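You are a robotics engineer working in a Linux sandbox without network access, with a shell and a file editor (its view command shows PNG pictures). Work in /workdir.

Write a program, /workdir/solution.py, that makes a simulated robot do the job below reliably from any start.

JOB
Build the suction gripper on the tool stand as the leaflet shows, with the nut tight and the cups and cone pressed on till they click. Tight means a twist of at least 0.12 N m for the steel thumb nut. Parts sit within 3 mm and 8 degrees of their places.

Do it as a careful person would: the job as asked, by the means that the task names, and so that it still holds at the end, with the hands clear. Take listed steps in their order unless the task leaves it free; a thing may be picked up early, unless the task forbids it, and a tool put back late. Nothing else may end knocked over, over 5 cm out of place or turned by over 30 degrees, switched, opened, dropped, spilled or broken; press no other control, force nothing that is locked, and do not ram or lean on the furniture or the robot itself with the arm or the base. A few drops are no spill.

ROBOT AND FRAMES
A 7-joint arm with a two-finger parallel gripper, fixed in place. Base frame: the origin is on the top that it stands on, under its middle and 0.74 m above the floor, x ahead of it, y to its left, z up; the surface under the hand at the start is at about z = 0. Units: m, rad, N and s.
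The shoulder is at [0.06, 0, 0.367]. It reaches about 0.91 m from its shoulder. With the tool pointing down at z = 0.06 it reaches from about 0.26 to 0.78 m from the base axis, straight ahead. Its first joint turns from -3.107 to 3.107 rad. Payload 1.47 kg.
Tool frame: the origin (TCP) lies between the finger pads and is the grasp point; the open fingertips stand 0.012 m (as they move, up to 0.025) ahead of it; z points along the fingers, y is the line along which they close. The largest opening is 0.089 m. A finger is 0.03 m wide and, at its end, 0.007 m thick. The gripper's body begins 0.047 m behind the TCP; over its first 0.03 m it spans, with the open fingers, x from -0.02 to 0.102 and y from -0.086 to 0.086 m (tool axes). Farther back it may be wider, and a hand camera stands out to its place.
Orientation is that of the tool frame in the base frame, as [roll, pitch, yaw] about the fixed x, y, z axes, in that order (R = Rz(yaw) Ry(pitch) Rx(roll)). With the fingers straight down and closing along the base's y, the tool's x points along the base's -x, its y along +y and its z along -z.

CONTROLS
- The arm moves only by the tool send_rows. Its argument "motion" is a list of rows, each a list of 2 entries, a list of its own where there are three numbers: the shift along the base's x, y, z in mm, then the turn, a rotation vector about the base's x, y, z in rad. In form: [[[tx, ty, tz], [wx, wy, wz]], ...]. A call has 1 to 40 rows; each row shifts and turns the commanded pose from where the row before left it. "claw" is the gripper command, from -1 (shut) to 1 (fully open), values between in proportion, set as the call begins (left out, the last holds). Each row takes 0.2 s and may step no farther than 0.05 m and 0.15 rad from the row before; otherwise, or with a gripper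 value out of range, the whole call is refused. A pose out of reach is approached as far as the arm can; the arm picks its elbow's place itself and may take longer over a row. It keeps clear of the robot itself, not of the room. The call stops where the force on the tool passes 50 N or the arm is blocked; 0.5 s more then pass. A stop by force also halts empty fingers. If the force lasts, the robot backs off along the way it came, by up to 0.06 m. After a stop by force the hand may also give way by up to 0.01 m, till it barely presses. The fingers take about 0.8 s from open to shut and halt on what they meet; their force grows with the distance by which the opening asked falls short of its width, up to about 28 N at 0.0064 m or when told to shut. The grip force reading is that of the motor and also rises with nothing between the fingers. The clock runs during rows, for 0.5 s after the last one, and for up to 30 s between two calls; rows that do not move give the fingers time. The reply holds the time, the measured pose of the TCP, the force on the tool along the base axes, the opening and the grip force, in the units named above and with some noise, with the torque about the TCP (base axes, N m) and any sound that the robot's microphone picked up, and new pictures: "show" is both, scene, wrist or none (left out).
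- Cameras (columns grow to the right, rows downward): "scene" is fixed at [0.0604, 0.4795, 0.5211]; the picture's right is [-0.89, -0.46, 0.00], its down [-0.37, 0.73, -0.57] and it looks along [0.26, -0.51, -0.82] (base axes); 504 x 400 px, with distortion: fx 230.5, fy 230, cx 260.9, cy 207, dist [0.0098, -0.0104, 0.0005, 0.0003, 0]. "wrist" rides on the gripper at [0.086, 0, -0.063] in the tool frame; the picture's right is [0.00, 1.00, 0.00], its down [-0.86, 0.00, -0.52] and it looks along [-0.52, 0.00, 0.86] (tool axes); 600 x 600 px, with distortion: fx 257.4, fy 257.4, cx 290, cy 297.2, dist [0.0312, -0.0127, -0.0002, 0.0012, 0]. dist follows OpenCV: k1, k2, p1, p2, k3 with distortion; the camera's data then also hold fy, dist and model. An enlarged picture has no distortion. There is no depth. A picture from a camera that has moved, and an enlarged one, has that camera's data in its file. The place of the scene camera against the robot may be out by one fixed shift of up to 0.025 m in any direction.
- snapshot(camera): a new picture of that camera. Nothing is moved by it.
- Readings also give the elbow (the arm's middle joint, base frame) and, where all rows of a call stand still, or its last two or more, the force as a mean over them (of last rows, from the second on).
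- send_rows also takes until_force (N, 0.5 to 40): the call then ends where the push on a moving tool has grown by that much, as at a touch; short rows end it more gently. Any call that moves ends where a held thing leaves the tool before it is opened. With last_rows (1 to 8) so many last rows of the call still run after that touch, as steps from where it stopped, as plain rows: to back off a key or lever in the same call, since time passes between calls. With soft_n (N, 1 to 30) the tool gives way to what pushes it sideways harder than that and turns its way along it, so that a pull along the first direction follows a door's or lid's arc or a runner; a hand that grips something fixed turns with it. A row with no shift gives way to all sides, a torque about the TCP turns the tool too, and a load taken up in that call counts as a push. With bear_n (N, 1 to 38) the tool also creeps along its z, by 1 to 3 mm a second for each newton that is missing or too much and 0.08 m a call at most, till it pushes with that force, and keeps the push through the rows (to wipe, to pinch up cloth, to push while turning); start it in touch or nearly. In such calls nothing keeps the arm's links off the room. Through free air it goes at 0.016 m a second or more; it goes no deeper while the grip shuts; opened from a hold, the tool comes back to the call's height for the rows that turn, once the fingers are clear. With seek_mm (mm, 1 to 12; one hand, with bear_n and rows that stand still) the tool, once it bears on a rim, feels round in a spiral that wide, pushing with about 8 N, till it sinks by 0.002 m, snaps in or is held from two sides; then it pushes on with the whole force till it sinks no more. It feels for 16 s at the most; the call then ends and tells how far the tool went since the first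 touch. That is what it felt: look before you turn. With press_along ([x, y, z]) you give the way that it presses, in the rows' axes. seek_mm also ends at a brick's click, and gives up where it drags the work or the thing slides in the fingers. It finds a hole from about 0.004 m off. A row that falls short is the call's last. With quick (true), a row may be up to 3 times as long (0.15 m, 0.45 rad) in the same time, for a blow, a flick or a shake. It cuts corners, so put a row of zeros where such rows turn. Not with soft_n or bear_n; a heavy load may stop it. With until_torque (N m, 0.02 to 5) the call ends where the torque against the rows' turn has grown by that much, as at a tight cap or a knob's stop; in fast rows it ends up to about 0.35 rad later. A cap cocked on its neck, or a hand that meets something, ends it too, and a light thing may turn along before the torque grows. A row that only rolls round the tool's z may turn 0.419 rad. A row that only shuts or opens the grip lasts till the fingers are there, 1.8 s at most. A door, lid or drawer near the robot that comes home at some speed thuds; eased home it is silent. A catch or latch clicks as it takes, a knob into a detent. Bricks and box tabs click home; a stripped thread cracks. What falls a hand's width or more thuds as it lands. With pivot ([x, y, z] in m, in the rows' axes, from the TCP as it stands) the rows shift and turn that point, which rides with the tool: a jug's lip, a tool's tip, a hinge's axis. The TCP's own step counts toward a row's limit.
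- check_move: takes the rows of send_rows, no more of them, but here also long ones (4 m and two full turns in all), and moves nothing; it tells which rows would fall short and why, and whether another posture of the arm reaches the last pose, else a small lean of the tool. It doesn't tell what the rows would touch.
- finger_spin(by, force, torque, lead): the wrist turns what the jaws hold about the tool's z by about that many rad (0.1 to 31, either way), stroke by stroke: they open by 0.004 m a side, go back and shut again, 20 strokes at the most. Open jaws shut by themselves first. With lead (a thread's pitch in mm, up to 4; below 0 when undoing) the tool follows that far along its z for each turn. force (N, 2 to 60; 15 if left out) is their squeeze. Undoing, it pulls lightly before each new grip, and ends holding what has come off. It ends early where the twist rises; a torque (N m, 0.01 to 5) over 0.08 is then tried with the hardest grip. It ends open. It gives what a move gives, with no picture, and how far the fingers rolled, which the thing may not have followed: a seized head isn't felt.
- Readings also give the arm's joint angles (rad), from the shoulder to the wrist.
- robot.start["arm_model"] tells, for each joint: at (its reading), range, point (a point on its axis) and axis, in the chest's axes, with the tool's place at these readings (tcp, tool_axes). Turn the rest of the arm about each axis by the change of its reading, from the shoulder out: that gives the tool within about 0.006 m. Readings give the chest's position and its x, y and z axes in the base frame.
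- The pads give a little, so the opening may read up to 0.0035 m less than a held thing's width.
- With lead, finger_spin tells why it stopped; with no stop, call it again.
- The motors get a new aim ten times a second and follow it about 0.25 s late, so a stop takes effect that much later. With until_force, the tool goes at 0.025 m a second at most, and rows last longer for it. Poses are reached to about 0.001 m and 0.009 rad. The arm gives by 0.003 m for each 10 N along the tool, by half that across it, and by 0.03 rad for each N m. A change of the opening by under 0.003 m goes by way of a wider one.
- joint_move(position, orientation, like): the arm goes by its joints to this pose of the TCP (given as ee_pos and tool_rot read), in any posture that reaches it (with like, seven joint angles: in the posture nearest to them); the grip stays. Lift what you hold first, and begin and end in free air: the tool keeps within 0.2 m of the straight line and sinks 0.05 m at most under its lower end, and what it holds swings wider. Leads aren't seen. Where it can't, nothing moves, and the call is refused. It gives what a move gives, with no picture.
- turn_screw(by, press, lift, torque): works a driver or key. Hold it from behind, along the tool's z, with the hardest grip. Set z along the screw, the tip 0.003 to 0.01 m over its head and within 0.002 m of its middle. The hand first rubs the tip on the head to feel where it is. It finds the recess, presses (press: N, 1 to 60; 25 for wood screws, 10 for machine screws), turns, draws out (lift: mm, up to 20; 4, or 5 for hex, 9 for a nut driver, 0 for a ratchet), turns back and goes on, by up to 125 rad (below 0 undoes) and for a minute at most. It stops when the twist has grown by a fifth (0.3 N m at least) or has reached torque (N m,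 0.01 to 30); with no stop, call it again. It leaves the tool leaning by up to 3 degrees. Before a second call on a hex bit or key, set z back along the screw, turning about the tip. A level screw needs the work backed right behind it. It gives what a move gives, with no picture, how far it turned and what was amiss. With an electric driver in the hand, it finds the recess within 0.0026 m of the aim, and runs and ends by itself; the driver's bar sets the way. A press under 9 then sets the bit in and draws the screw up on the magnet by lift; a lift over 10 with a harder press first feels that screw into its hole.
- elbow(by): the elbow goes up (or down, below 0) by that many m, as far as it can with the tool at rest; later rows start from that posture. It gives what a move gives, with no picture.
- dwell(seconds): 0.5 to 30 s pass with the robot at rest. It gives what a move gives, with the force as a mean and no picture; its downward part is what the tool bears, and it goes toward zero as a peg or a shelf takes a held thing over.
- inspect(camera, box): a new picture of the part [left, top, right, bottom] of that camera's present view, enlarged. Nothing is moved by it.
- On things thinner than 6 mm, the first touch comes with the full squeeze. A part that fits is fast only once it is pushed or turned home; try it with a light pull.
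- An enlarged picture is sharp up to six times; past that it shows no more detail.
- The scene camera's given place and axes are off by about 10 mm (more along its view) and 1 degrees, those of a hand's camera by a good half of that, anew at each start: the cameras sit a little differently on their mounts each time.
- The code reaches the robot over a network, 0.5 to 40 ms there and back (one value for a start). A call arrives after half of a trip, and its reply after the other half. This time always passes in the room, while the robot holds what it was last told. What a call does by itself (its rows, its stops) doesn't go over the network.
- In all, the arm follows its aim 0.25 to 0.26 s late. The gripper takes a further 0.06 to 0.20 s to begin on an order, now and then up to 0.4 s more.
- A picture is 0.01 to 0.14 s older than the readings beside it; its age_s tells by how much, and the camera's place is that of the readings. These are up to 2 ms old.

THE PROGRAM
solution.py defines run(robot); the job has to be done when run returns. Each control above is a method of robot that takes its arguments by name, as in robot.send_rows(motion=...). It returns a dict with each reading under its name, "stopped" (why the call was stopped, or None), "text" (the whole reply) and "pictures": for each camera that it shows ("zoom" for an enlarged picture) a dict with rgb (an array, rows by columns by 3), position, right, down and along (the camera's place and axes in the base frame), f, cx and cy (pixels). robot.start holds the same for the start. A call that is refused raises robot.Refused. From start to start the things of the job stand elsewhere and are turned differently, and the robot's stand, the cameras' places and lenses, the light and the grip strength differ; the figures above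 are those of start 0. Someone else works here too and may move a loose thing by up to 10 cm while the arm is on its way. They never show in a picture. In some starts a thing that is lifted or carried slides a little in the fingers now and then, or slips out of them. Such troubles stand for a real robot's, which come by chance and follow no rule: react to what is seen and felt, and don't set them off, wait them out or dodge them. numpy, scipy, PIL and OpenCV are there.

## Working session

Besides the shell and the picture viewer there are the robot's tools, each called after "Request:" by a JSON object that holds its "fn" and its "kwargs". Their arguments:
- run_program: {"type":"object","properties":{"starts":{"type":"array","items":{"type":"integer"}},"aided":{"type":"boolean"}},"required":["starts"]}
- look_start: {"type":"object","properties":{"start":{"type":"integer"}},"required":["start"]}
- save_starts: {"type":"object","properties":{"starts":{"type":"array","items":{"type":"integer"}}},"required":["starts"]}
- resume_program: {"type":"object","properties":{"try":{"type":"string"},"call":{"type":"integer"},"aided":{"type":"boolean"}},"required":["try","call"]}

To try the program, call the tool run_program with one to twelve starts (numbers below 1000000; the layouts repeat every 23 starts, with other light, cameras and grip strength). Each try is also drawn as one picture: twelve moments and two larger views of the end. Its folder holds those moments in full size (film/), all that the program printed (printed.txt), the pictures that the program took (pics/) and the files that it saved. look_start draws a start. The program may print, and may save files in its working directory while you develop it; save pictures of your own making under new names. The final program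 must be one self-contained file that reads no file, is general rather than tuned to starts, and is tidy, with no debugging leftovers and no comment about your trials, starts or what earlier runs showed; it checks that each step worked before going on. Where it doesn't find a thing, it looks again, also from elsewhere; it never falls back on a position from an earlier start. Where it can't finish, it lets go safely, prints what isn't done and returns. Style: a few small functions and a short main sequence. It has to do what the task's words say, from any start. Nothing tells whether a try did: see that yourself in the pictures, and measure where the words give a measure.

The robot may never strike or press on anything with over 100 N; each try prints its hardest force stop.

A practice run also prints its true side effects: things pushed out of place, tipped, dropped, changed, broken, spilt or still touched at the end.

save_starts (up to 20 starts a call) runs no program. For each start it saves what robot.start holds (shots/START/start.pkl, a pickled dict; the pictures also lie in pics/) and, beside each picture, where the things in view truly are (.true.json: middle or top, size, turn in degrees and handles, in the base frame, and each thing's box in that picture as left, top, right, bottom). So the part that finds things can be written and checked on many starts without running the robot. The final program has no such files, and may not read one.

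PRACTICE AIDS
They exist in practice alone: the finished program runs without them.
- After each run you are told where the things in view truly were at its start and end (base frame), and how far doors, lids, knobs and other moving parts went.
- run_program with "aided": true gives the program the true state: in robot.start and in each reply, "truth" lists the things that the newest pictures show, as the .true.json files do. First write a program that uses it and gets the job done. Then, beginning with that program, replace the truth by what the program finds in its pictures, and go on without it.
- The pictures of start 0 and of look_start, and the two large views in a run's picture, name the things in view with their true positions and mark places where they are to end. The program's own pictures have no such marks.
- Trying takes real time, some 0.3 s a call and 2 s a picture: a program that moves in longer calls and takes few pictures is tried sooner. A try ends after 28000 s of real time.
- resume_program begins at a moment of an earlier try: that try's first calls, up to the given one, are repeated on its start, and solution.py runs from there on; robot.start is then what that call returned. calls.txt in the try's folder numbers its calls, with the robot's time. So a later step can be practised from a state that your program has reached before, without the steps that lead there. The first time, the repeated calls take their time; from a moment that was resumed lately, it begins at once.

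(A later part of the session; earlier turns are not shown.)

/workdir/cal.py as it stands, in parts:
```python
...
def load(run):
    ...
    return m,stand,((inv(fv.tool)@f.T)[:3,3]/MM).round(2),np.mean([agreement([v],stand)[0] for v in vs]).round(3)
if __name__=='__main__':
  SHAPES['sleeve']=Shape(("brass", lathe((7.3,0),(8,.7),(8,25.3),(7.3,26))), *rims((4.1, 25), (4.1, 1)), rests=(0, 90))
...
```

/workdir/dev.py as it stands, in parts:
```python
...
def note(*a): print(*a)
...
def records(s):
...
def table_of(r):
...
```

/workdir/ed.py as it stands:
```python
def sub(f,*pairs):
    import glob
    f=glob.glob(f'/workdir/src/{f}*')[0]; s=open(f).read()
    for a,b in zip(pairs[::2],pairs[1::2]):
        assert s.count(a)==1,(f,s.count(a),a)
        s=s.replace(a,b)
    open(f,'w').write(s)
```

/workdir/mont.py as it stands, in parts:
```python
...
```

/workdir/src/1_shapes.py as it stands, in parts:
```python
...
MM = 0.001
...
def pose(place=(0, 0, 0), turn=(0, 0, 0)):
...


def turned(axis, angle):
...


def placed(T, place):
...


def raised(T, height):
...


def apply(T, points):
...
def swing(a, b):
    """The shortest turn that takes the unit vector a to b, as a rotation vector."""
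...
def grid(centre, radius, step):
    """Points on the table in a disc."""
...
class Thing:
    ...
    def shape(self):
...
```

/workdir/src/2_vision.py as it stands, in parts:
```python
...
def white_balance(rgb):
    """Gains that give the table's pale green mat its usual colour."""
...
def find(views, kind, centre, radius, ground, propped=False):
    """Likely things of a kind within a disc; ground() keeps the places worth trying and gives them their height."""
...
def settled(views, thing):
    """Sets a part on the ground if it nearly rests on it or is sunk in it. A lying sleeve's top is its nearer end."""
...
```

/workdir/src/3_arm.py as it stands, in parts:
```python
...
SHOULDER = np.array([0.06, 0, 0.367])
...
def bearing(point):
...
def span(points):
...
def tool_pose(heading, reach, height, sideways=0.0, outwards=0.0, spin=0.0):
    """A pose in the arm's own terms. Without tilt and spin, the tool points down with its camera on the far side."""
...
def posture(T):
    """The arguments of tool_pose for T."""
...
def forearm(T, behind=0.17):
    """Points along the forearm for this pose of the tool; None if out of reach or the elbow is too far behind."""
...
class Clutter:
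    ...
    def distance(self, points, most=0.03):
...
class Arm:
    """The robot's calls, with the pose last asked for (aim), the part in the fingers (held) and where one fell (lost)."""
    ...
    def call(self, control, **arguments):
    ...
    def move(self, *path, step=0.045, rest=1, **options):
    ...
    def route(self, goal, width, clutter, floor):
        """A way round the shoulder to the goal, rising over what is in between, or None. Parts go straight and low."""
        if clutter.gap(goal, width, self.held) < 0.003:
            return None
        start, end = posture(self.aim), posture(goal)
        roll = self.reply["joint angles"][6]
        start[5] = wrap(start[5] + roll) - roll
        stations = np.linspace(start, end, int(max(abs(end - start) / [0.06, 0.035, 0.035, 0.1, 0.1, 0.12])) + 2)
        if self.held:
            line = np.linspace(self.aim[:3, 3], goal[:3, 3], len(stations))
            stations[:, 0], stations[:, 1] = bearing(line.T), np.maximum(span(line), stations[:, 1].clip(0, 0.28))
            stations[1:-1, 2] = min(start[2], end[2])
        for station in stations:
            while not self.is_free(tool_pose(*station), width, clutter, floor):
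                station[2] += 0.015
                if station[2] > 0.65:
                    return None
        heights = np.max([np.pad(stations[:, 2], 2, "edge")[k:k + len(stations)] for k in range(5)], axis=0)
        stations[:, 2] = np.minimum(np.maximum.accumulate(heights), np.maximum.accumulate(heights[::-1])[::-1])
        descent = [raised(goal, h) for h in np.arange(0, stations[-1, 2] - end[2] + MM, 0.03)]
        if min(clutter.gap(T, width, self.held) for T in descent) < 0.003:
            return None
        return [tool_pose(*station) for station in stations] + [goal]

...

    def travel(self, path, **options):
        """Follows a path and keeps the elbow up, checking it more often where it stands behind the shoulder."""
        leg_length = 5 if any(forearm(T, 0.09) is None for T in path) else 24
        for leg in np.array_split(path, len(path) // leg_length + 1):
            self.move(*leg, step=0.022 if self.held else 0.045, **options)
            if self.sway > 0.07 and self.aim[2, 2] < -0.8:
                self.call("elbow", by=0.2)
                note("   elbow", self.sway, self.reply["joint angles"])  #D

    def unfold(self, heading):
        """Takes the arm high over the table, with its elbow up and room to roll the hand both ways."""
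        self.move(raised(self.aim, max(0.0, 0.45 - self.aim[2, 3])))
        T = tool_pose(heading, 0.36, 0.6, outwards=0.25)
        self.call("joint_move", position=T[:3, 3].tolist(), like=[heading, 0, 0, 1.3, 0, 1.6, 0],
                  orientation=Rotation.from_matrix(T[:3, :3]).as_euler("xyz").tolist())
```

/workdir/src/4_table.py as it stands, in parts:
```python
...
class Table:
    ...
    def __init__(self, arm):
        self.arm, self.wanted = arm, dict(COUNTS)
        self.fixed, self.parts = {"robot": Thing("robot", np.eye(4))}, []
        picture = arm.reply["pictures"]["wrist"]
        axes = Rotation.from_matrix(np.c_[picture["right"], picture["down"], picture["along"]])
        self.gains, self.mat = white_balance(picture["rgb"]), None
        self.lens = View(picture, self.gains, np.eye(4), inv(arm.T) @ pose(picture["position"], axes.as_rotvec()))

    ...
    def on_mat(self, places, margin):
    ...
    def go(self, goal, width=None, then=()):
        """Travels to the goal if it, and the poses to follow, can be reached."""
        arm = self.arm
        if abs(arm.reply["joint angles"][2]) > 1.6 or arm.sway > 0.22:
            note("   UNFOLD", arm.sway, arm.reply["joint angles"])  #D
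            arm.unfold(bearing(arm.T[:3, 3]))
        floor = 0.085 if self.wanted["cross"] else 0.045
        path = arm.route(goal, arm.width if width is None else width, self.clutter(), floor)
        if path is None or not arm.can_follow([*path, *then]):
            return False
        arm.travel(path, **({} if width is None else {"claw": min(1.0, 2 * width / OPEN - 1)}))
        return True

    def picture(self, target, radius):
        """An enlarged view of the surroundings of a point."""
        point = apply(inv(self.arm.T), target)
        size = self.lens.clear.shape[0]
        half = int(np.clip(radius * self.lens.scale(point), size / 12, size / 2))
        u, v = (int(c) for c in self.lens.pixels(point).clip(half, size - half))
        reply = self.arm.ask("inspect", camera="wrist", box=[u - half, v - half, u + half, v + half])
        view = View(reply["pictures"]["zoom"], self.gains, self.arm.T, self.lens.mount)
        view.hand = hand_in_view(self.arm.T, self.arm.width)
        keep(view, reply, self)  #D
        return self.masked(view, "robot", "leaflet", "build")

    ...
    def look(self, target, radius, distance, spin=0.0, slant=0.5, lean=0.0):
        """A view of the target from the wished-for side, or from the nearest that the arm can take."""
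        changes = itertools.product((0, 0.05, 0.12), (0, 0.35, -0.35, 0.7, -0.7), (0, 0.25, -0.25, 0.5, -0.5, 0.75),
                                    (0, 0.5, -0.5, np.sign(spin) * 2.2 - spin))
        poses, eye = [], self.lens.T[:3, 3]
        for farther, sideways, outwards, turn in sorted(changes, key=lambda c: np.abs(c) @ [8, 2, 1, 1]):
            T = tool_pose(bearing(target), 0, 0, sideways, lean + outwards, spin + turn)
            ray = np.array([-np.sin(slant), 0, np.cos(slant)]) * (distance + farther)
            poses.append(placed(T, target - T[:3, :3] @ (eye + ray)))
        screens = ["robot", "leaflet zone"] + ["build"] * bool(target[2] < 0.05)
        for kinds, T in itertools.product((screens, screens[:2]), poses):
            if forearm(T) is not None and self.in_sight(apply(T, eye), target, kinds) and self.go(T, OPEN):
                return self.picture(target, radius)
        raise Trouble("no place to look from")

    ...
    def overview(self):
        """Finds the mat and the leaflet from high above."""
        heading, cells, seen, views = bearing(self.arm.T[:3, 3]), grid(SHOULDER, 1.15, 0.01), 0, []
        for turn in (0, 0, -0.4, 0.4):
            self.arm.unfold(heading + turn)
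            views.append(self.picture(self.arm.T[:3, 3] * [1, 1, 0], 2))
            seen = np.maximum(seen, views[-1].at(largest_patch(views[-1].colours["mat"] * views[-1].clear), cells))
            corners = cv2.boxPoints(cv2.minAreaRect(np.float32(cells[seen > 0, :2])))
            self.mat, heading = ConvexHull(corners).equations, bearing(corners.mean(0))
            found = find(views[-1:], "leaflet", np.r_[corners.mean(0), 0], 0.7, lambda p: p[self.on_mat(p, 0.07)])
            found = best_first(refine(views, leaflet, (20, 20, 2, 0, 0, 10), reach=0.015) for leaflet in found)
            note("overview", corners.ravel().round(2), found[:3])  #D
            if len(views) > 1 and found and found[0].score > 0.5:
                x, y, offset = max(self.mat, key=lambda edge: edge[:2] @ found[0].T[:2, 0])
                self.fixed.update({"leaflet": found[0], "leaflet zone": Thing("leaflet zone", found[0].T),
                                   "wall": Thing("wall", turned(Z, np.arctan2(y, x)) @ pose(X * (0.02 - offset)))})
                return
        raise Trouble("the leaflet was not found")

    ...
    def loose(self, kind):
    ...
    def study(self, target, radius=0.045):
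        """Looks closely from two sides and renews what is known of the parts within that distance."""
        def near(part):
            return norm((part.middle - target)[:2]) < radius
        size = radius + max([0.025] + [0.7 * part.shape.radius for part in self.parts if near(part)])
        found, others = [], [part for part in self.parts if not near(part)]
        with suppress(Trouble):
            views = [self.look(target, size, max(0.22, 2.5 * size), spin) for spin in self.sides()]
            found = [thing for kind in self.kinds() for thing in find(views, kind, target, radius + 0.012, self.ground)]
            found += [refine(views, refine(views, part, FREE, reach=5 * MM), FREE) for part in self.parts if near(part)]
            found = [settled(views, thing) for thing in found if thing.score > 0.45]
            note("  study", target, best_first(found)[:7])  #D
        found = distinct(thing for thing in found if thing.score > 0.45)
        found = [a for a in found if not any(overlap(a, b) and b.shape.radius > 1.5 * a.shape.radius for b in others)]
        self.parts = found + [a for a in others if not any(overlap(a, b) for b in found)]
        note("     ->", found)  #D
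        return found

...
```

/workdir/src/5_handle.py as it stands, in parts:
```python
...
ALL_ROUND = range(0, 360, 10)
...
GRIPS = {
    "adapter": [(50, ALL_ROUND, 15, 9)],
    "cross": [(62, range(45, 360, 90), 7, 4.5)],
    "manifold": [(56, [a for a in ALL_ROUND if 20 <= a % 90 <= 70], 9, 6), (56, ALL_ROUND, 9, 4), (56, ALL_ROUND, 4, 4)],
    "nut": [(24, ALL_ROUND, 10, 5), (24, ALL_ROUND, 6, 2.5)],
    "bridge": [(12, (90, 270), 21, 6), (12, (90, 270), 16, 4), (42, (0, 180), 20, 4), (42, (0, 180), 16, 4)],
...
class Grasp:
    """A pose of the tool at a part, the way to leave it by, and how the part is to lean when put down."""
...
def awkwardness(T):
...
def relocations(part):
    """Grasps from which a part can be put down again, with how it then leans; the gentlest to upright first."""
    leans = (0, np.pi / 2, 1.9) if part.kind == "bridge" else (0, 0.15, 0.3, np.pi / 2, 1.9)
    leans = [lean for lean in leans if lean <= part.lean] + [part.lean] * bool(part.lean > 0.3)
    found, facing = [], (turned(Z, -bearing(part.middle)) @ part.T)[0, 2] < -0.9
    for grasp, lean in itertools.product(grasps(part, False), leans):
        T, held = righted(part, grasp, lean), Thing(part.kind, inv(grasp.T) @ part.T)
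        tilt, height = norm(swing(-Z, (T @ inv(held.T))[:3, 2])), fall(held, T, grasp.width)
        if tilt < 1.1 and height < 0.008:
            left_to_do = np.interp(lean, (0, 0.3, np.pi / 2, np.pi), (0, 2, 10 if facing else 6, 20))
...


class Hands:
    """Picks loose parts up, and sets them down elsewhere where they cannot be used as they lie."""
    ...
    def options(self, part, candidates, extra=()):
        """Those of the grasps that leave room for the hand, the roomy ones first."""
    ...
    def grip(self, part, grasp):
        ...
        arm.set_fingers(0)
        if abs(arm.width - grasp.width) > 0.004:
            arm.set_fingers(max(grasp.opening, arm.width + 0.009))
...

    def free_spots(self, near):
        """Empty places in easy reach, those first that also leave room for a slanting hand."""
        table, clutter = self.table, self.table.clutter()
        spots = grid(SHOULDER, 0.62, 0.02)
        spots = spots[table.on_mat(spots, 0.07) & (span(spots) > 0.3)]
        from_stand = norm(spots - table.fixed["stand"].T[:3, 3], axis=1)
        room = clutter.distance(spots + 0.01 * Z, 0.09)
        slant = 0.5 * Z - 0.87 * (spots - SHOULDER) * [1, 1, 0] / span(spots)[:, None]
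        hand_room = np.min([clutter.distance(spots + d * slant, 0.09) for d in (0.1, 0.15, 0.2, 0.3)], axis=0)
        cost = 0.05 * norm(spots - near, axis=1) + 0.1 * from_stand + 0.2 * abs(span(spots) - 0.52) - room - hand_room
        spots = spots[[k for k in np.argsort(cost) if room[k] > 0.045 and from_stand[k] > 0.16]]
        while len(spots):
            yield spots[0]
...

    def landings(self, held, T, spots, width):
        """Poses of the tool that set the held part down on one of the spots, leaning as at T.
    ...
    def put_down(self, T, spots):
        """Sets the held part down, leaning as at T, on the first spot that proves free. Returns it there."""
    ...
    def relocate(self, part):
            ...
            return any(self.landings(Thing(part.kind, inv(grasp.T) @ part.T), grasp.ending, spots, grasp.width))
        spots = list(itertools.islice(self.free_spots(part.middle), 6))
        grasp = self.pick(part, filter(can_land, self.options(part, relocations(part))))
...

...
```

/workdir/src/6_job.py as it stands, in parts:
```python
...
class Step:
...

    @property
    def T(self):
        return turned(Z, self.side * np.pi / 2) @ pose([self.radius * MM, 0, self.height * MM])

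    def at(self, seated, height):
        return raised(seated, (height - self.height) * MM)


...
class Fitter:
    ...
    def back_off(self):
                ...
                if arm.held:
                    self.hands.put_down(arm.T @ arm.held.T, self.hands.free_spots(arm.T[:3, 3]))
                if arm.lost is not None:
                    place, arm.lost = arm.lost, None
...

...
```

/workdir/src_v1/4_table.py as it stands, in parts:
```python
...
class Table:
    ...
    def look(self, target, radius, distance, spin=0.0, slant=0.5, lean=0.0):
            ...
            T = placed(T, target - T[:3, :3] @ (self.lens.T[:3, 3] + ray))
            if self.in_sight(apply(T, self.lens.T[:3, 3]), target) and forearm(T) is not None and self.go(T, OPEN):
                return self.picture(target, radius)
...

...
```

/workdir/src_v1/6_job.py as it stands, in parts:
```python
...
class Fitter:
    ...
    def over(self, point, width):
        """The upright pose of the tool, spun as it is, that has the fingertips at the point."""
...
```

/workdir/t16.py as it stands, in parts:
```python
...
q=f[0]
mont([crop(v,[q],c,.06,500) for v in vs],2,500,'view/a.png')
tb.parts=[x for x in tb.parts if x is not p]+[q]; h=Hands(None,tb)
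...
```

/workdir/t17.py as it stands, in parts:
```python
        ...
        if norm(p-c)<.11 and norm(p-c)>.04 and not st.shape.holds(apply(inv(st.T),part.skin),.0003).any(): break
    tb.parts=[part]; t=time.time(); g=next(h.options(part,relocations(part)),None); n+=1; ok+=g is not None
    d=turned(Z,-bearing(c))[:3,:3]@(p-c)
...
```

```bash
cd /workdir && cp -r src src_v2 && python3 - <<'E'
from ed import sub
sub('3','''def fingertip(width):''','''def sideways_limit(T):
    """How far the tool may tilt to the side there. A wrist that is nearly straight would flip over."""
    wrist, *_, elbow = forearm(T)
    bend = swing((wrist - elbow) / norm(wrist - elbow), T[:3, 2]) @ turned(Z, bearing(wrist))[:3, 1] - 0.22
    return 0.02 + 3 * bend ** 2


def fingertip(width):''',
'''        arm = forearm(T)
        if arm is None or arm[0, 2] < 0.075:
            return -1.0
        points, boxes = apply(inv(T), self.points), hand_boxes(width)
        points = points[(abs(points - [0.03, 0, -0.14]) < [0.115, 0.125, 0.195]).all(1)][:, None]
        gaps = [norm(np.maximum(boxes[..., 0] - points, points - boxes[..., 1]).clip(0), axis=2).min(initial=0.03),
                self.distance(arm, 0.1).min() - 0.065]
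        return min(gaps + ([self.distance(apply(T, held.skin)).min()] if held else []))
''','''        boxes = hand_boxes(width)
        for stride in (23, 1):
            points = apply(inv(T), self.points[::stride])
            points = points[(abs(points - [0.03, 0, -0.14]) < [0.115, 0.125, 0.195]).all(1)][:, None]
            gap = norm(np.maximum(boxes[..., 0] - points, points - boxes[..., 1]).clip(0), axis=2).min(initial=0.03)
            if gap == 0:
                return 0.0
        arm = forearm(T)
        if arm is None or arm[0, 2] < 0.075:
            return -1.0
        return min(gap, self.distance(arm, 0.1).min() - 0.065, self.distance(apply(T, held.skin)).min() if held else 1)
''',
'''def hand_boxes(width):''','''@lru_cache(maxsize=64)
def hand_boxes(width):''')
sub('5','''    way: np.ndarray = None
''','''    rough: bool = False
    way: np.ndarray = None
''',
'''    if abs(spin) + abs(sideways) > 2.6 or forearm(T) is None:
        return np.inf
    return 2 * np.hypot(sideways, outwards) + abs(sideways) + 0.15 * abs(spin)
''','''    if abs(spin) > 2.95 or forearm(T) is None:
        return np.inf
    strain = max(0, abs(spin) + abs(sideways) - 2.4) + max(0, abs(sideways) - sideways_limit(T))
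    return 2 * np.hypot(sideways, outwards) + abs(sideways) + 0.15 * abs(spin) + 20 * strain
''',
'''def grasps(part, for_fitting):
    """Ways to take hold of a part, the easiest first."""
    found = []
    for width, turns, height, depth in GRIPS[part.kind][:1 if for_fitting else None]:
        spot = apply(part.T, Z * height * MM)
        for turn, pitch in itertools.product(turns, (0,) if for_fitting else (0, 15, 30, 40, 50, 60, -15, -30)):
            y = (part.T @ turned(Z, np.radians(turn)))[:3, 0]
            if abs(y[2]) > 0.3:
                continue
            T, z = pose(spot), (y * y[2] - Z) / norm(y * y[2] - Z)
            T[:3, :3] = np.c_[np.cross(y, z), y, z]
            T = T @ turned(Y, np.radians(pitch)) @ pose(-Z * fingertip(width * MM))
            cost = awkwardness(T) + 8 * abs(y[2])
            for aside, past in itertools.product((0, 4, -4, 8, -8, 11, -11, 13, -13)[:5 if for_fitting else 9], {depth, 2.5}):
                if cost < np.inf:
                    found.append(Grasp(cost + 0.06 * abs(aside) + 0.1 * (depth - past),
                                       T @ pose([aside * MM, 0, past * MM]), width * MM))
    return sorted(found, key=lambda grasp: grasp.cost)
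''','''def pinches(part, grips):
    """For each way of closing the fingers on a part: the spot, the line of closing, the width and the depth."""
    for width, turns, height, depth in grips:
        for turn in np.radians(turns):
            yield apply(part.T, Z * height * MM), (part.T @ turned(Z, turn))[:3, 0], width * MM, depth


def rough_pinches(part):
    """The same across the middle or an end of the part in any direction, leaving it to turn between the pads."""
    skin = part.skin - part.middle
    for turn in np.radians(ALL_ROUND):
        y, x, _ = turned(Z, turn)[:3, :3].T
        for along in (0, (skin @ x).min() + 0.006, (skin @ x).max() - 0.006):
            across = skin[abs(skin @ x - along) < 0.008] @ y
            yield part.middle + x * along + y * (across.min() + across.max()) / 2, y, round(np.ptp(across), 3), 5


def grasps(part, for_fitting, rough=False):
    """Ways to take hold of a part, the easiest first."""
    found, grips = [], GRIPS[part.kind][:1 if for_fitting else None]
    for spot, y, width, depth in rough_pinches(part) if rough else pinches(part, grips):
        if abs(y[2]) > 0.45 or width > 0.07:
            continue
        upright, z = pose(spot), (y * y[2] - Z) / norm(y * y[2] - Z)
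        upright[:3, :3] = np.c_[np.cross(y, z), y, z]
        for pitch in (0,) if for_fitting else (0, 15, 30, 40, 50, 60, -15, -30):
            T = upright @ turned(Y, np.radians(pitch)) @ pose(-Z * fingertip(width))
            cost = awkwardness(T) + 8 * abs(y[2]) + 30 * rough
            for aside, past in itertools.product((0, 4, -4, 8, -8, 11, -11, 13, -13)[:5 if for_fitting else 9], {depth, 2.5}):
                if cost < np.inf:
                    found.append(Grasp(cost + 0.06 * abs(aside) + 0.1 * (depth - past),
                                       T @ pose([aside * MM, 0, past * MM]), width, rough))
    return sorted(found, key=lambda grasp: grasp.cost)
''')
sub('6','Grasp(0, grasp.T, grasp.width, Z)','Grasp(0, grasp.T, grasp.width, way=Z)') if 0 else None
sub('5','Grasp(0, grasp.T, grasp.width, Z)','replace(grasp, way=Z)')
E
sed -i 's/g=next(h.options(part,relocations(part)),None);/g=next(h.options(part,relocations(part)),None) or next(h.options(part,grasps(part,False,True)),None);/' t17.py
(python3 t17.py 0 30 v > /tmp/a0 & python3 t17.py 1 30 v > /tmp/a1; wait); cat /tmp/a0 /tmp/a1
```

```text
nut 90 [10. 96.  0.] r96 az 150 (array([ -9,  15, -66]), 0.024, 9) 1
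cup 0 [-71.  80.   0.] r107 az -162 (array([  0,   0, -61]), 0.027, 0) 2
cup 0 [ -17. -104.    0.] r105 az -34 (array([  0,   0, -37]), 0.027, 1) 2
cup 81 [32. 25. 10.] r42 az 104 (array([-53,  28, -51]), 0.027, 25) 8
cone 90 [-24. -80.   0.] r84 az -41 (array([49, -9, 87]), 0.016, 11) 1
nut 90 [-42.  -3.  10.] r43 az -110 None 10
bridge 90 [73. 63.  0.] r97 az 107 (array([ 0,  0, 57]), 0.042, 7) 1
cone 90 [-97. -36.   0.] r104 az -94 (array([30, 25, 49]), 0.016, 15) 1
bridge 90 [-30. -87.   0.] r92 az -43 (array([  8, -12, -36]), 0.027, 32) 2
nut 90 [-13. 100.   0.] r101 az 163 (array([-2, 14, -8]), 0.024, 11) 1
bridge 0 [46. 95.  0.] r106 az 130 (array([ 0,  0, 99]), 0.012, 0) 0
cup 0 [-51.   9.  10.] r53 az -124 None 20
cone 90 [ 3. 94.  0.] r94 az 154 (array([-32,  37, -41]), 0.024, 33) 3
nut 90 [-95. -34.   0.] r101 az -94 (array([  0,   0, -18]), 0.024, 10) 1
cone 0 [ 14. -53.  10.] r56 az -10 None 17
cone 90 [-60. -83.   0.] r102 az -60 (array([ 29,  -6, -77]), 0.016, 10) 1
sleeve 90 [-19.  70.   0.] r73 az 171 (array([ 7, 28, 14]), 0.021, 32) 5
cup 0 [ 77. -78.   0.] r109 az 20 (array([  0,   0, 114]), 0.027, 1) 2
cone 90 [84. 69.  0.] r108 az 105 (array([-17,  -2,  48]), 0.016, 10) 1
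cone 90 [94. 55.  0.] r108 az 96 (array([  0,   0, 125]), 0.016, 8) 1
sleeve 90 [-79.  37.   0.] r87 az -140 (array([17, 24, 35]), 0.028, 32) 3
sleeve 90 [-23.  90.   0.] r93 az 170 (array([21, 35, 15]), 0.016, 8) 1
sleeve 90 [-67.   6.   0.] r68 az -119 (array([35, 35, 45]), 0.021, 33) 4
bridge 90 [106.  16.   0.] r107 az 74 (array([-22,  33, -33]), 0.042, 10) 0
nut 90 [105.  20.   0.] r107 az 76 (array([-14,   0,  89]), 0.024, 6) 1
sleeve 90 [ 54. -71.   0.] r89 az 13 (array([  0, -14,   3]), 0.028, 31) 2
bridge 90 [ 50. -91.   0.] r103 az 4 (array([ 0,  0, 43]), 0.027, 30) 1
nut 90 [-6. 91.  0.] r91 az 160 (array([-40,  -3, -79]), 0.024, 13) 2
cone 90 [66. -4.  0.] r66 az 62 (array([-59,  -4, -93]), 0.021, 40) 4
sleeve 90 [34. 91.  0.] r97 az 135 (array([   0,    0, -116]), 0.029, 31) 4
27 30
bridge 90 [-41. -17.  10.] r46 az -92 (array([41, 43, 43]), 0.027, 34) 5
bridge 90 [  11. -104.    0.] r105 az -18 (array([ 48, -11, 102]), 0.042, 12) 0
sleeve 0 [-37.  63.   0.] r74 az -174 (array([ 7, 13, 29]), 0.016, 2) 1
bridge 90 [-81. -21.   0.] r83 az -99 (array([ 26, -13, -62]), 0.022, 33) 2
cup 81 [-49. -75.   0.] r89 az -58 (array([18, -5, 17]), 0.026, 10) 1
sleeve 90 [-85.  27.   0.] r89 az -132 (array([ 2, 29,  5]), 0.03, 32) 4
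sleeve 90 [-96.  31.   0.] r101 az -132 (array([-15,  25, -31]), 0.016, 10) 1
sleeve 90 [-53.  75.   0.] r92 az -169 (array([ 1, 29,  2]), 0.016, 8) 0
cup 81 [ 56. -77.   0.] r95 az 11 (array([ -9, -17, -60]), 0.026, 10) 2
bridge 90 [83. -6.  0.] r83 az 61 (array([-29,  -6,  76]), 0.042, 9) 0
cone 0 [32. 48. 10.] r59 az 122 (array([-39,   2, -86]), 0.016, 10) 3
cone 90 [38. 92.  0.] r100 az 133 (array([-22,  21, 114]), 0.016, 12) 1
cone 0 [-74. -27.   0.] r79 az -94 (array([ 17, -24, -36]), 0.016, 3) 2
cup 81 [-71. -23.   0.] r74 az -96 (array([ 21, -27,  -2]), 0.027, 8) 1
cup 81 [-17. -87.   0.] r88 az -36 (array([  17,    0, -125]), 0.027, 9) 2
bridge 90 [50. 34. 10.] r61 az 100 (array([-14,   1, -85]), 0.025, 32) 2
nut 90 [29. 68.  0.] r74 az 133 (array([-12,  13, -77]), 0.024, 11) 2
sleeve 90 [-94. -53.   0.] r108 az -85 (array([ 13,  -6, -64]), 0.016, 6) 1
sleeve 90 [-82. -27.   0.] r86 az -96 (array([ 12, -27, -24]), 0.016, 14) 1
bridge 90 [ 50. -30.  10.] r59 az 35 (array([-14, -26,  29]), 0.025, 32) 2
cup 0 [-86. -65.   0.] r108 az -77 (array([  0,   0, -17]), 0.027, 1) 2
cup 81 [-41.  17.  10.] r46 az -137 (array([17, 46, 20]), 0.019, 33) 8
nut 90 [42.  0. 10.] r43 az 66 None 13
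bridge 90 [-63. -81.   0.] r103 az -62 (array([  0,   0, -41]), 0.024, 30) 1
cup 0 [-69. -24.   0.] r73 az -95 (array([ 23, -19, -50]), 0.027, 4) 3
nut 90 [-24. 104.   0.] r107 az 169 (array([ 0,  0, 43]), 0.024, 7) 1
cup 81 [  5. -42.  10.] r43 az -18 None 11
cone 90 [ 31. -26.  10.] r42 az 26 None 9
cup 81 [-106.   -1.    0.] r106 az -113 (array([16, 47, 19]), 0.026, 10) 1
nut 90 [ 55. -13.  10.] r57 az 53 (array([ -49,  -19, -137]), 0.024, 27) 5
27 30
```

```bash
cd /workdir && python3 - <<'E'
from ed import sub
sub('3','''    """How far the tool may tilt to the side there. A wrist that is nearly straight would flip over."""
    wrist, *_, elbow = forearm(T)
    bend = swing((wrist - elbow) / norm(wrist - elbow), T[:3, 2]) @ turned(Z, bearing(wrist))[:3, 1] - 0.22
    return 0.02 + 3 * bend ** 2
''','''    """How far the tool may tilt to the side there. A wrist that is nearly straight would flip over."""
    arm = forearm(T)
    if arm is None:
        return np.inf
    bend = swing(arm[0] - arm[-1], T[:3, 2]) @ turned(Z, bearing(arm[0]))[:3, 1] - 0.22
    return 0.08 + 3 * max(bend, 0) ** 2
''',
'''        for station in stations:
            while not self.is_free''','''        for station in stations[1:-1]:
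            station[3] = np.sign(station[3]) * min(abs(station[3]), sideways_limit(tool_pose(*station)))
        for station in stations:
            while not self.is_free''',
'''    def travel(self, path, **options):''','''    @property
    def is_twisted(self):
        return abs(self.reply["joint angles"][2]) > 1.7 or abs(self.reply["joint angles"][4]) > 2 or self.sway > 0.22

    def travel(self, path, **options):''',
'''        """Takes the arm high over the table, with its elbow up and room to roll the hand both ways."""
        self.move(raised(self.aim, max(0.0, 0.45 - self.aim[2, 3])))
        T = tool_pose(heading, 0.36, 0.6, outwards=0.25)
        self.call("joint_move", position=T[:3, 3].tolist(), like=[heading, 0, 0, 1.3, 0, 1.6, 0],
                  orientation=Rotation.from_matrix(T[:3, :3]).as_euler("xyz").tolist())
''','''        """Takes the arm high over the table, with its elbow up and room to roll the hand both ways."""
        with suppress(Trouble):
            self.move(raised(self.aim, max(0.0, 0.45 - self.aim[2, 3])))
        now, goal = np.array(self.reply["joint angles"]), np.array([heading, -0.2, 0, 1.15, 0, 1.95, 0])
        for angles in np.linspace(now, goal, int(abs(goal - now).max() / 0.8) + 2)[1:]:
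            T = self.pose_at(angles)
            self.call("joint_move", position=T[:3, 3].tolist(), like=angles.tolist(),
                      orientation=Rotation.from_matrix(T[:3, :3]).as_euler("xyz").tolist())

    def pose_at(self, angles):
        model, T = self.robot.start["arm_model"], pose(SHOULDER * Z)
        for angle, at, point, axis in zip(angles, model["at"], np.array(model["point"]), np.array(model["axis"])):
            T = T @ pose(point, axis * (angle - at)) @ pose(-point)
        return T @ pose(model["tcp"], Rotation.from_matrix(np.transpose(model["tool_axes"])).as_rotvec())
''')
sub('4','''        if abs(arm.reply["joint angles"][2]) > 1.6 or arm.sway > 0.22:
            note("   UNFOLD", arm.sway, arm.reply["joint angles"])  #D
            arm.unfold(bearing(arm.T[:3, 3]))
''','''        if arm.is_twisted and not arm.held:
            self.untwist()
''',
'''    def picture(self, target, radius):''','''    def untwist(self):
        """Brings the joints back to their usual posture, high over the middle of the mat."""
        arm = self.arm
        note("   UNFOLD", arm.sway, arm.reply["joint angles"])  #D
        path = arm.route(tool_pose(self.heading, 0.42, 0.4, spin=posture(arm.aim)[5]), arm.width, self.clutter(), 0.085)
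        with suppress(Trouble):
            arm.travel(path or [arm.aim])
        arm.unfold(self.heading)

    def picture(self, target, radius):''',
'''        self.gains, self.mat = white_balance(picture["rgb"]), None
''','''        self.gains, self.mat, self.heading = white_balance(picture["rgb"]), None, bearing(arm.T[:3, 3])
''',
'''        heading, cells, seen, views = bearing(self.arm.T[:3, 3]), grid(SHOULDER, 1.15, 0.01), 0, []
''','''        cells, seen, views = grid(SHOULDER, 1.15, 0.01), 0, []
''',
'self.arm.unfold(heading + turn)','self.arm.unfold(self.heading + turn)',
'self.mat, heading = ConvexHull','self.mat, self.heading = ConvexHull',
'''            poses.append(placed(T, target - T[:3, :3] @ (eye + ray)))
''','''            T = placed(T, target - T[:3, :3] @ (eye + ray))
            if forearm(T) is not None and abs(sideways) < sideways_limit(T):
                poses.append(T)
''',
'if forearm(T) is not None and self.in_sight','if self.in_sight',
'''            found = [settled(views, thing) for thing in found if thing.score > 0.45]
''','''            unsure = {part.kind for part in self.parts if near(part)} - {t.kind for t in found if t.score > 0.62}
            found += [thing for kind in unsure for thing in find(views, kind, target, radius, self.ground, propped=True)]
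            found = [settled(views, thing) for thing in found if thing.score > 0.45]
''')
sub('5','''    """The same across the middle or an end of the part in any direction, leaving it to turn between the pads."""
    skin = part.skin - part.middle
    for turn in np.radians(ALL_ROUND):
        y, x, _ = turned(Z, turn)[:3, :3].T
        for along in (0, (skin @ x).min() + 0.006, (skin @ x).max() - 0.006):
            across = skin[abs(skin @ x - along) < 0.008] @ y
            yield part.middle + x * along + y * (across.min() + across.max()) / 2, y, round(np.ptp(across), 3), 5
''','''    """The same across the middle of the part in any direction, leaving it to turn between the pads."""
    for turn in np.radians(ALL_ROUND):
        y = turned(Z, turn)[:3, 0]
        across = (part.skin - part.middle) @ y
        yield part.middle + y * (across.min() + across.max()) / 2, y, round(np.ptp(across), 3), 5
''',
'+ 30 * rough','+ 8 * rough',
'+ 20 * strain','+ 12 * strain',
'''    for grasp, lean in itertools.product(grasps(part, False), leans):
''','''    trials = [*itertools.product(grasps(part, False), leans), *itertools.product(grasps(part, False, True), [part.lean])]
    for grasp, lean in trials:
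''',
'if abs(arm.width - grasp.width) > 0.004:','if arm.width < 0.009 if grasp.rough else abs(arm.width - grasp.width) > 0.004:',
'''    def free_spots(self, near):
        """Empty places in easy reach, those first that also leave room for a slanting hand."""
        table, clutter = self.table, self.table.clutter()
        spots = grid(SHOULDER, 0.62, 0.02)
        spots = spots[table.on_mat(spots, 0.07) & (span(spots) > 0.3)]
        from_stand = norm(spots - table.fixed["stand"].T[:3, 3], axis=1)
        room = clutter.distance(spots + 0.01 * Z, 0.09)
''','''    def free_spots(self, part):
        """Other places for a part in easy reach, those first that also leave room for a slanting hand."""
        table, clutter, size = self.table, self.table.clutter(part), part.shape.radius
        spots = grid(SHOULDER, 0.67, 0.02)
        spots = spots[table.on_mat(spots, 0.07) & (span(spots) > 0.3) & (abs(bearing(spots.T)) < 2)]
        from_stand, from_part = (norm(spots - t.middle * [1, 1, 0], axis=1) for t in (table.fixed["stand"], part))
        room = clutter.distance(spots + 0.01 * Z, size + 0.07) - size
''',
'''        cost = 0.05 * norm(spots - near, axis=1) + 0.1 * from_stand + 0.2 * abs(span(spots) - 0.52) - room - hand_room
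        spots = spots[[k for k in np.argsort(cost) if room[k] > 0.045 and from_stand[k] > 0.16]]
''','''        cost = 0.05 * from_part + 0.1 * from_stand + 0.2 * abs(span(spots) - 0.52) - room - hand_room
        spots = spots[[k for k in np.argsort(cost) if room[k] > 0.02 and from_stand[k] > 0.16 and from_part[k] > 0.04]]
''',
'self.free_spots(part.middle)','self.free_spots(part)')
sub('6','''                    self.hands.put_down(arm.T @ arm.held.T, self.hands.free_spots(arm.T[:3, 3]))
''','''                    part = Thing(arm.held.kind, arm.T @ arm.held.T)
                    self.hands.put_down(part.T, self.hands.free_spots(part))
''')
E
cat > t18.py <<'E'
from dev import *
class Rb: pass
for s in (0,5,11):
    rb=Rb(); rb.start=pickle.load(open(f'shots/{s}/start.pkl','rb')); a=Arm(rb); print(abs(a.pose_at(a.reply['joint angles'])-a.T).max(), rb.start['arm_model']['tool_axes'], posture(a.pose_at([0,-.2,0,1.15,0,1.95,0])))
print(posture(a.pose_at([0.042, -0.459, -2.564, 2.932, -0.098, -0.614, -0.55])))
def plan(run,k,kind,pick=0):
    R=records(run); tb=table_of(R[k]); h=Hands(None,tb); part=tb.loose(kind)[pick]; t=time.time()
    spots=list(itertools.islice(h.free_spots(part),6)); print(part,np.array(spots)[:,:2].round(2).tolist())
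    for g in h.options(part,relocations(part)):
        held=Thing(kind,inv(g.T)@part.T); l=next(h.landings(held,g.ending,spots,g.width),None)
        if l: print(' g',posture(g.T).round(2),g.rough,g.width,round(g.cost,1),'l',posture(l.T).round(2),Thing(kind,l.T@held.T),round(time.time()-t)); return
    print(' none')
plan('021_start6',43,'cross'); plan('021_start5',109,'bridge'); 
for i in range(4): plan('021_start11',24,'bridge',i)
for i in range(4): plan('021_start11',24,'sleeve',i)
E
grep -h "pic [12] " runs/021_start4/log.txt; python3 t18.py
```

```text
   [pic 1 t=5 real=3 q=[-0.7, -0.5, 0.0, 1.8, 0.0, 1.6, 0.0]]
   [pic 2 t=8 real=6 q=[-1.3, -0.5, -0.0, 1.8, -0.0, 1.6, 0.0]]
0.001203064979439629 [[-1.0, 0.0, 0.0], [0.0, 1.0, 0.0], [0.0, 0.0, -1.0]] [-0.0001  0.3597  0.7054  0.0001  0.2416  0.0001]
0.0019162705578939635 [[-1.0, 0.0003, -0.0001], [0.0003, 1.0, 0.0], [0.0001, 0.0, -1.0]] [ 0.0002  0.3597  0.7054 -0.      0.2415  0.    ]
0.0004987731695680771 [[-1.0, 0.0, 0.0], [0.0, 1.0, 0.0], [0.0, 0.0, -1.0]] [-0.0002  0.3595  0.7055  0.      0.2416 -0.0001]
[-2.3156  0.3573  0.088   0.1682  0.493   0.3335]Traceback (most recent call last):
  File "/workdir/t18.py", line 13, in <module>
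    plan('021_start6',43,'cross'); plan('021_start5',109,'bridge');
    ~~~~^^^^^^^^^^^^^^^^^^^^^^^^^
  File "/workdir/t18.py", line 8, in plan
    spots=list(itertools.islice(h.free_spots(part),6)); print(part,np.array(spots)[:,:2].round(2).tolist())
                                                                   ~~~~~~~~~~~~~~~^^^^^^
IndexError: too many indices for array: array is 1-dimensional, but 2 were indexed
```

```bash
cd /workdir && grep -n "def free_spots" -A18 src/5_handle.py && cat > t19.py <<'E'
from dev import *
def top(tb,extra=(),spots=()):
    im=np.full((700,700,3),255,np.uint8); P=lambda p:np.int32(np.c_[350-(np.atleast_2d(p)[:,1]-c[1])*560,350-(np.atleast_2d(p)[:,0]-c[0])*560])
    g=grid(SHOULDER,1.1,.01); g=g[tb.on_mat(g,0)]; c=g.mean(0)
    for u in P(g): cv2.circle(im,tuple(u),4,(200,230,200),-1)
    for t in [*tb.fixed.values(),*tb.parts,*extra]:
        for u in P(t.skin): cv2.circle(im,tuple(u),1,(0,0,255) if t in extra else (60,60,60),-1)
    for r in (.3,.67): cv2.circle(im,tuple(P(SHOULDER)[0]),int(r*560),(255,0,0))
    for i,s in enumerate(spots): cv2.putText(im,str(i),tuple(P(s)[0]+[-5,5]),0,.5,(255,0,255),2)
    return im
if __name__=='__main__':
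    R=records('021_start6'); cv2.imwrite('view/a.png',np.hstack([top(table_of(R[k])) for k in (22,43)]))
E
python3 t19.py; grep "CLEAR\|put down" runs/021_start6/log.txt | cut -c1-200
```

```text
169:    def free_spots(self, part):
170-        """Other places for a part in easy reach, those first that also leave room for a slanting hand."""
171-        table, clutter, size = self.table, self.table.clutter(part), part.shape.radius
172-        spots = grid(SHOULDER, 0.67, 0.02)
173-        spots = spots[table.on_mat(spots, 0.07) & (span(spots) > 0.3) & (abs(bearing(spots.T)) < 2)]
174-        from_stand, from_part = (norm(spots - t.middle * [1, 1, 0], axis=1) for t in (table.fixed["stand"], part))
175-        room = clutter.distance(spots + 0.01 * Z, size + 0.07) - size
176-        slant = 0.5 * Z - 0.87 * (spots - SHOULDER) * [1, 1, 0] / span(spots)[:, None]
177-        hand_room = np.min([clutter.distance(spots + d * slant, 0.09) for d in (0.1, 0.15, 0.2, 0.3)], axis=0)
178-        cost = 0.05 * from_part + 0.1 * from_stand + 0.2 * abs(span(spots) - 0.52) - room - hand_room
179-        spots = spots[[k for k in np.argsort(cost) if room[k] > 0.02 and from_stand[k] > 0.16 and from_part[k] > 0.04]]
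180-        while len(spots):
181-            yield spots[0]
182-            spots = spots[norm(spots - spots[0], axis=1) > 0.07]
183-
184-    def landings(self, held, T, spots, width):
185-        """Poses of the tool that set the held part down on one of the spots, leaning as at T.
186-
187-        A lying part is turned with its top towards the robot, from where it can be stood up next.
CLEAR [bridge(274.9 -477.3 13.0 y0.2 l0.0 s0.93), sleeve(277.7 -439.7 12.8 y-15.9 l0.0 s0.89), sleeve(197.3 -539.5 12.8 y-20.5 l0.0 s0.85), cup(194.2 -185.6 14.4 y-4.6 l180.0 s0.65)]
  put down cup(100.0 -600.0 16.6 y4.4 l90.0 s0.00) [-1.5045  0.5845  0.0281  0.0097  1.0437  0.0048] 0.0026584716187218003
CLEAR [bridge(274.9 -477.3 13.0 y0.2 l0.0 s0.93), sleeve(277.7 -439.7 12.8 y-15.9 l0.0 s0.89), sleeve(197.3 -539.5 12.8 y-20.5 l0.0 s0.85), cup(100.0 -600.0 16.6 y4.4 l90.0 s0.00)]
  put down cup(80.0 -540.0 16.0 y0.2 l8.8 s0.00) [-1.5108  0.5275  0.0302 -0.6979  0.7217 -0.7261] 0.0004
CLEAR [bridge(274.9 -477.3 13.0 y0.2 l0.0 s0.93), sleeve(277.7 -439.7 12.8 y-15.9 l0.0 s0.89), sleeve(197.3 -539.5 12.8 y-20.5 l0.0 s0.85)]
  put down sleeve(140.0 -580.0 13.6 y-11.9 l0.0 s0.00) [-1.4337  0.5856  0.0373 -0.0016 -0.004  -0.0001] 0.0004
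CLEAR [bridge(274.9 -477.3 13.0 y0.2 l0.0 s0.93), sleeve(277.7 -439.7 12.8 y-15.9 l0.0 s0.89)]
  put down bridge(-200.0 -360.0 13.7 y-35.9 l0.0 s0.00) [-2.1963  0.4434  0.0402  0.0006 -0.002   0.    ] 0.0004
CLEAR [sleeve(278.0 -439.9 13.2 y-0.2 l0.0 s0.93)]
  put down sleeve(200.0 -600.0 13.6 y-17.0 l0.0 s0.00) [-1.3417  0.6162  0.0381  0.0036 -0.002   0.0001] 0.0004
  put down cross(-180.0 -260.0 25.4 y-68.6 l0.0 s0.00) [-2.3134  0.3567  0.0277  0.1688  0.4939  0.3304] 0.0004
  put down nut(340.0 -480.0 7.4 y0.1 l0.0 s0.00) [-1.0429  0.5549  0.0318  0.0037  0.262   0.0006] 0.0004
  put down bridge(340.0 -480.0 13.7 y30.1 l0.0 s0.00) [-1.0428  0.5609  0.0395  0.0016 -0.258  -0.0001] 0.0004
  put down cone(340.0 -480.0 13.8 y-47.0 l0.0 s0.00) [-1.0435  0.556   0.0328 -0.4444  0.2814 -1.0002] 0.0004
```

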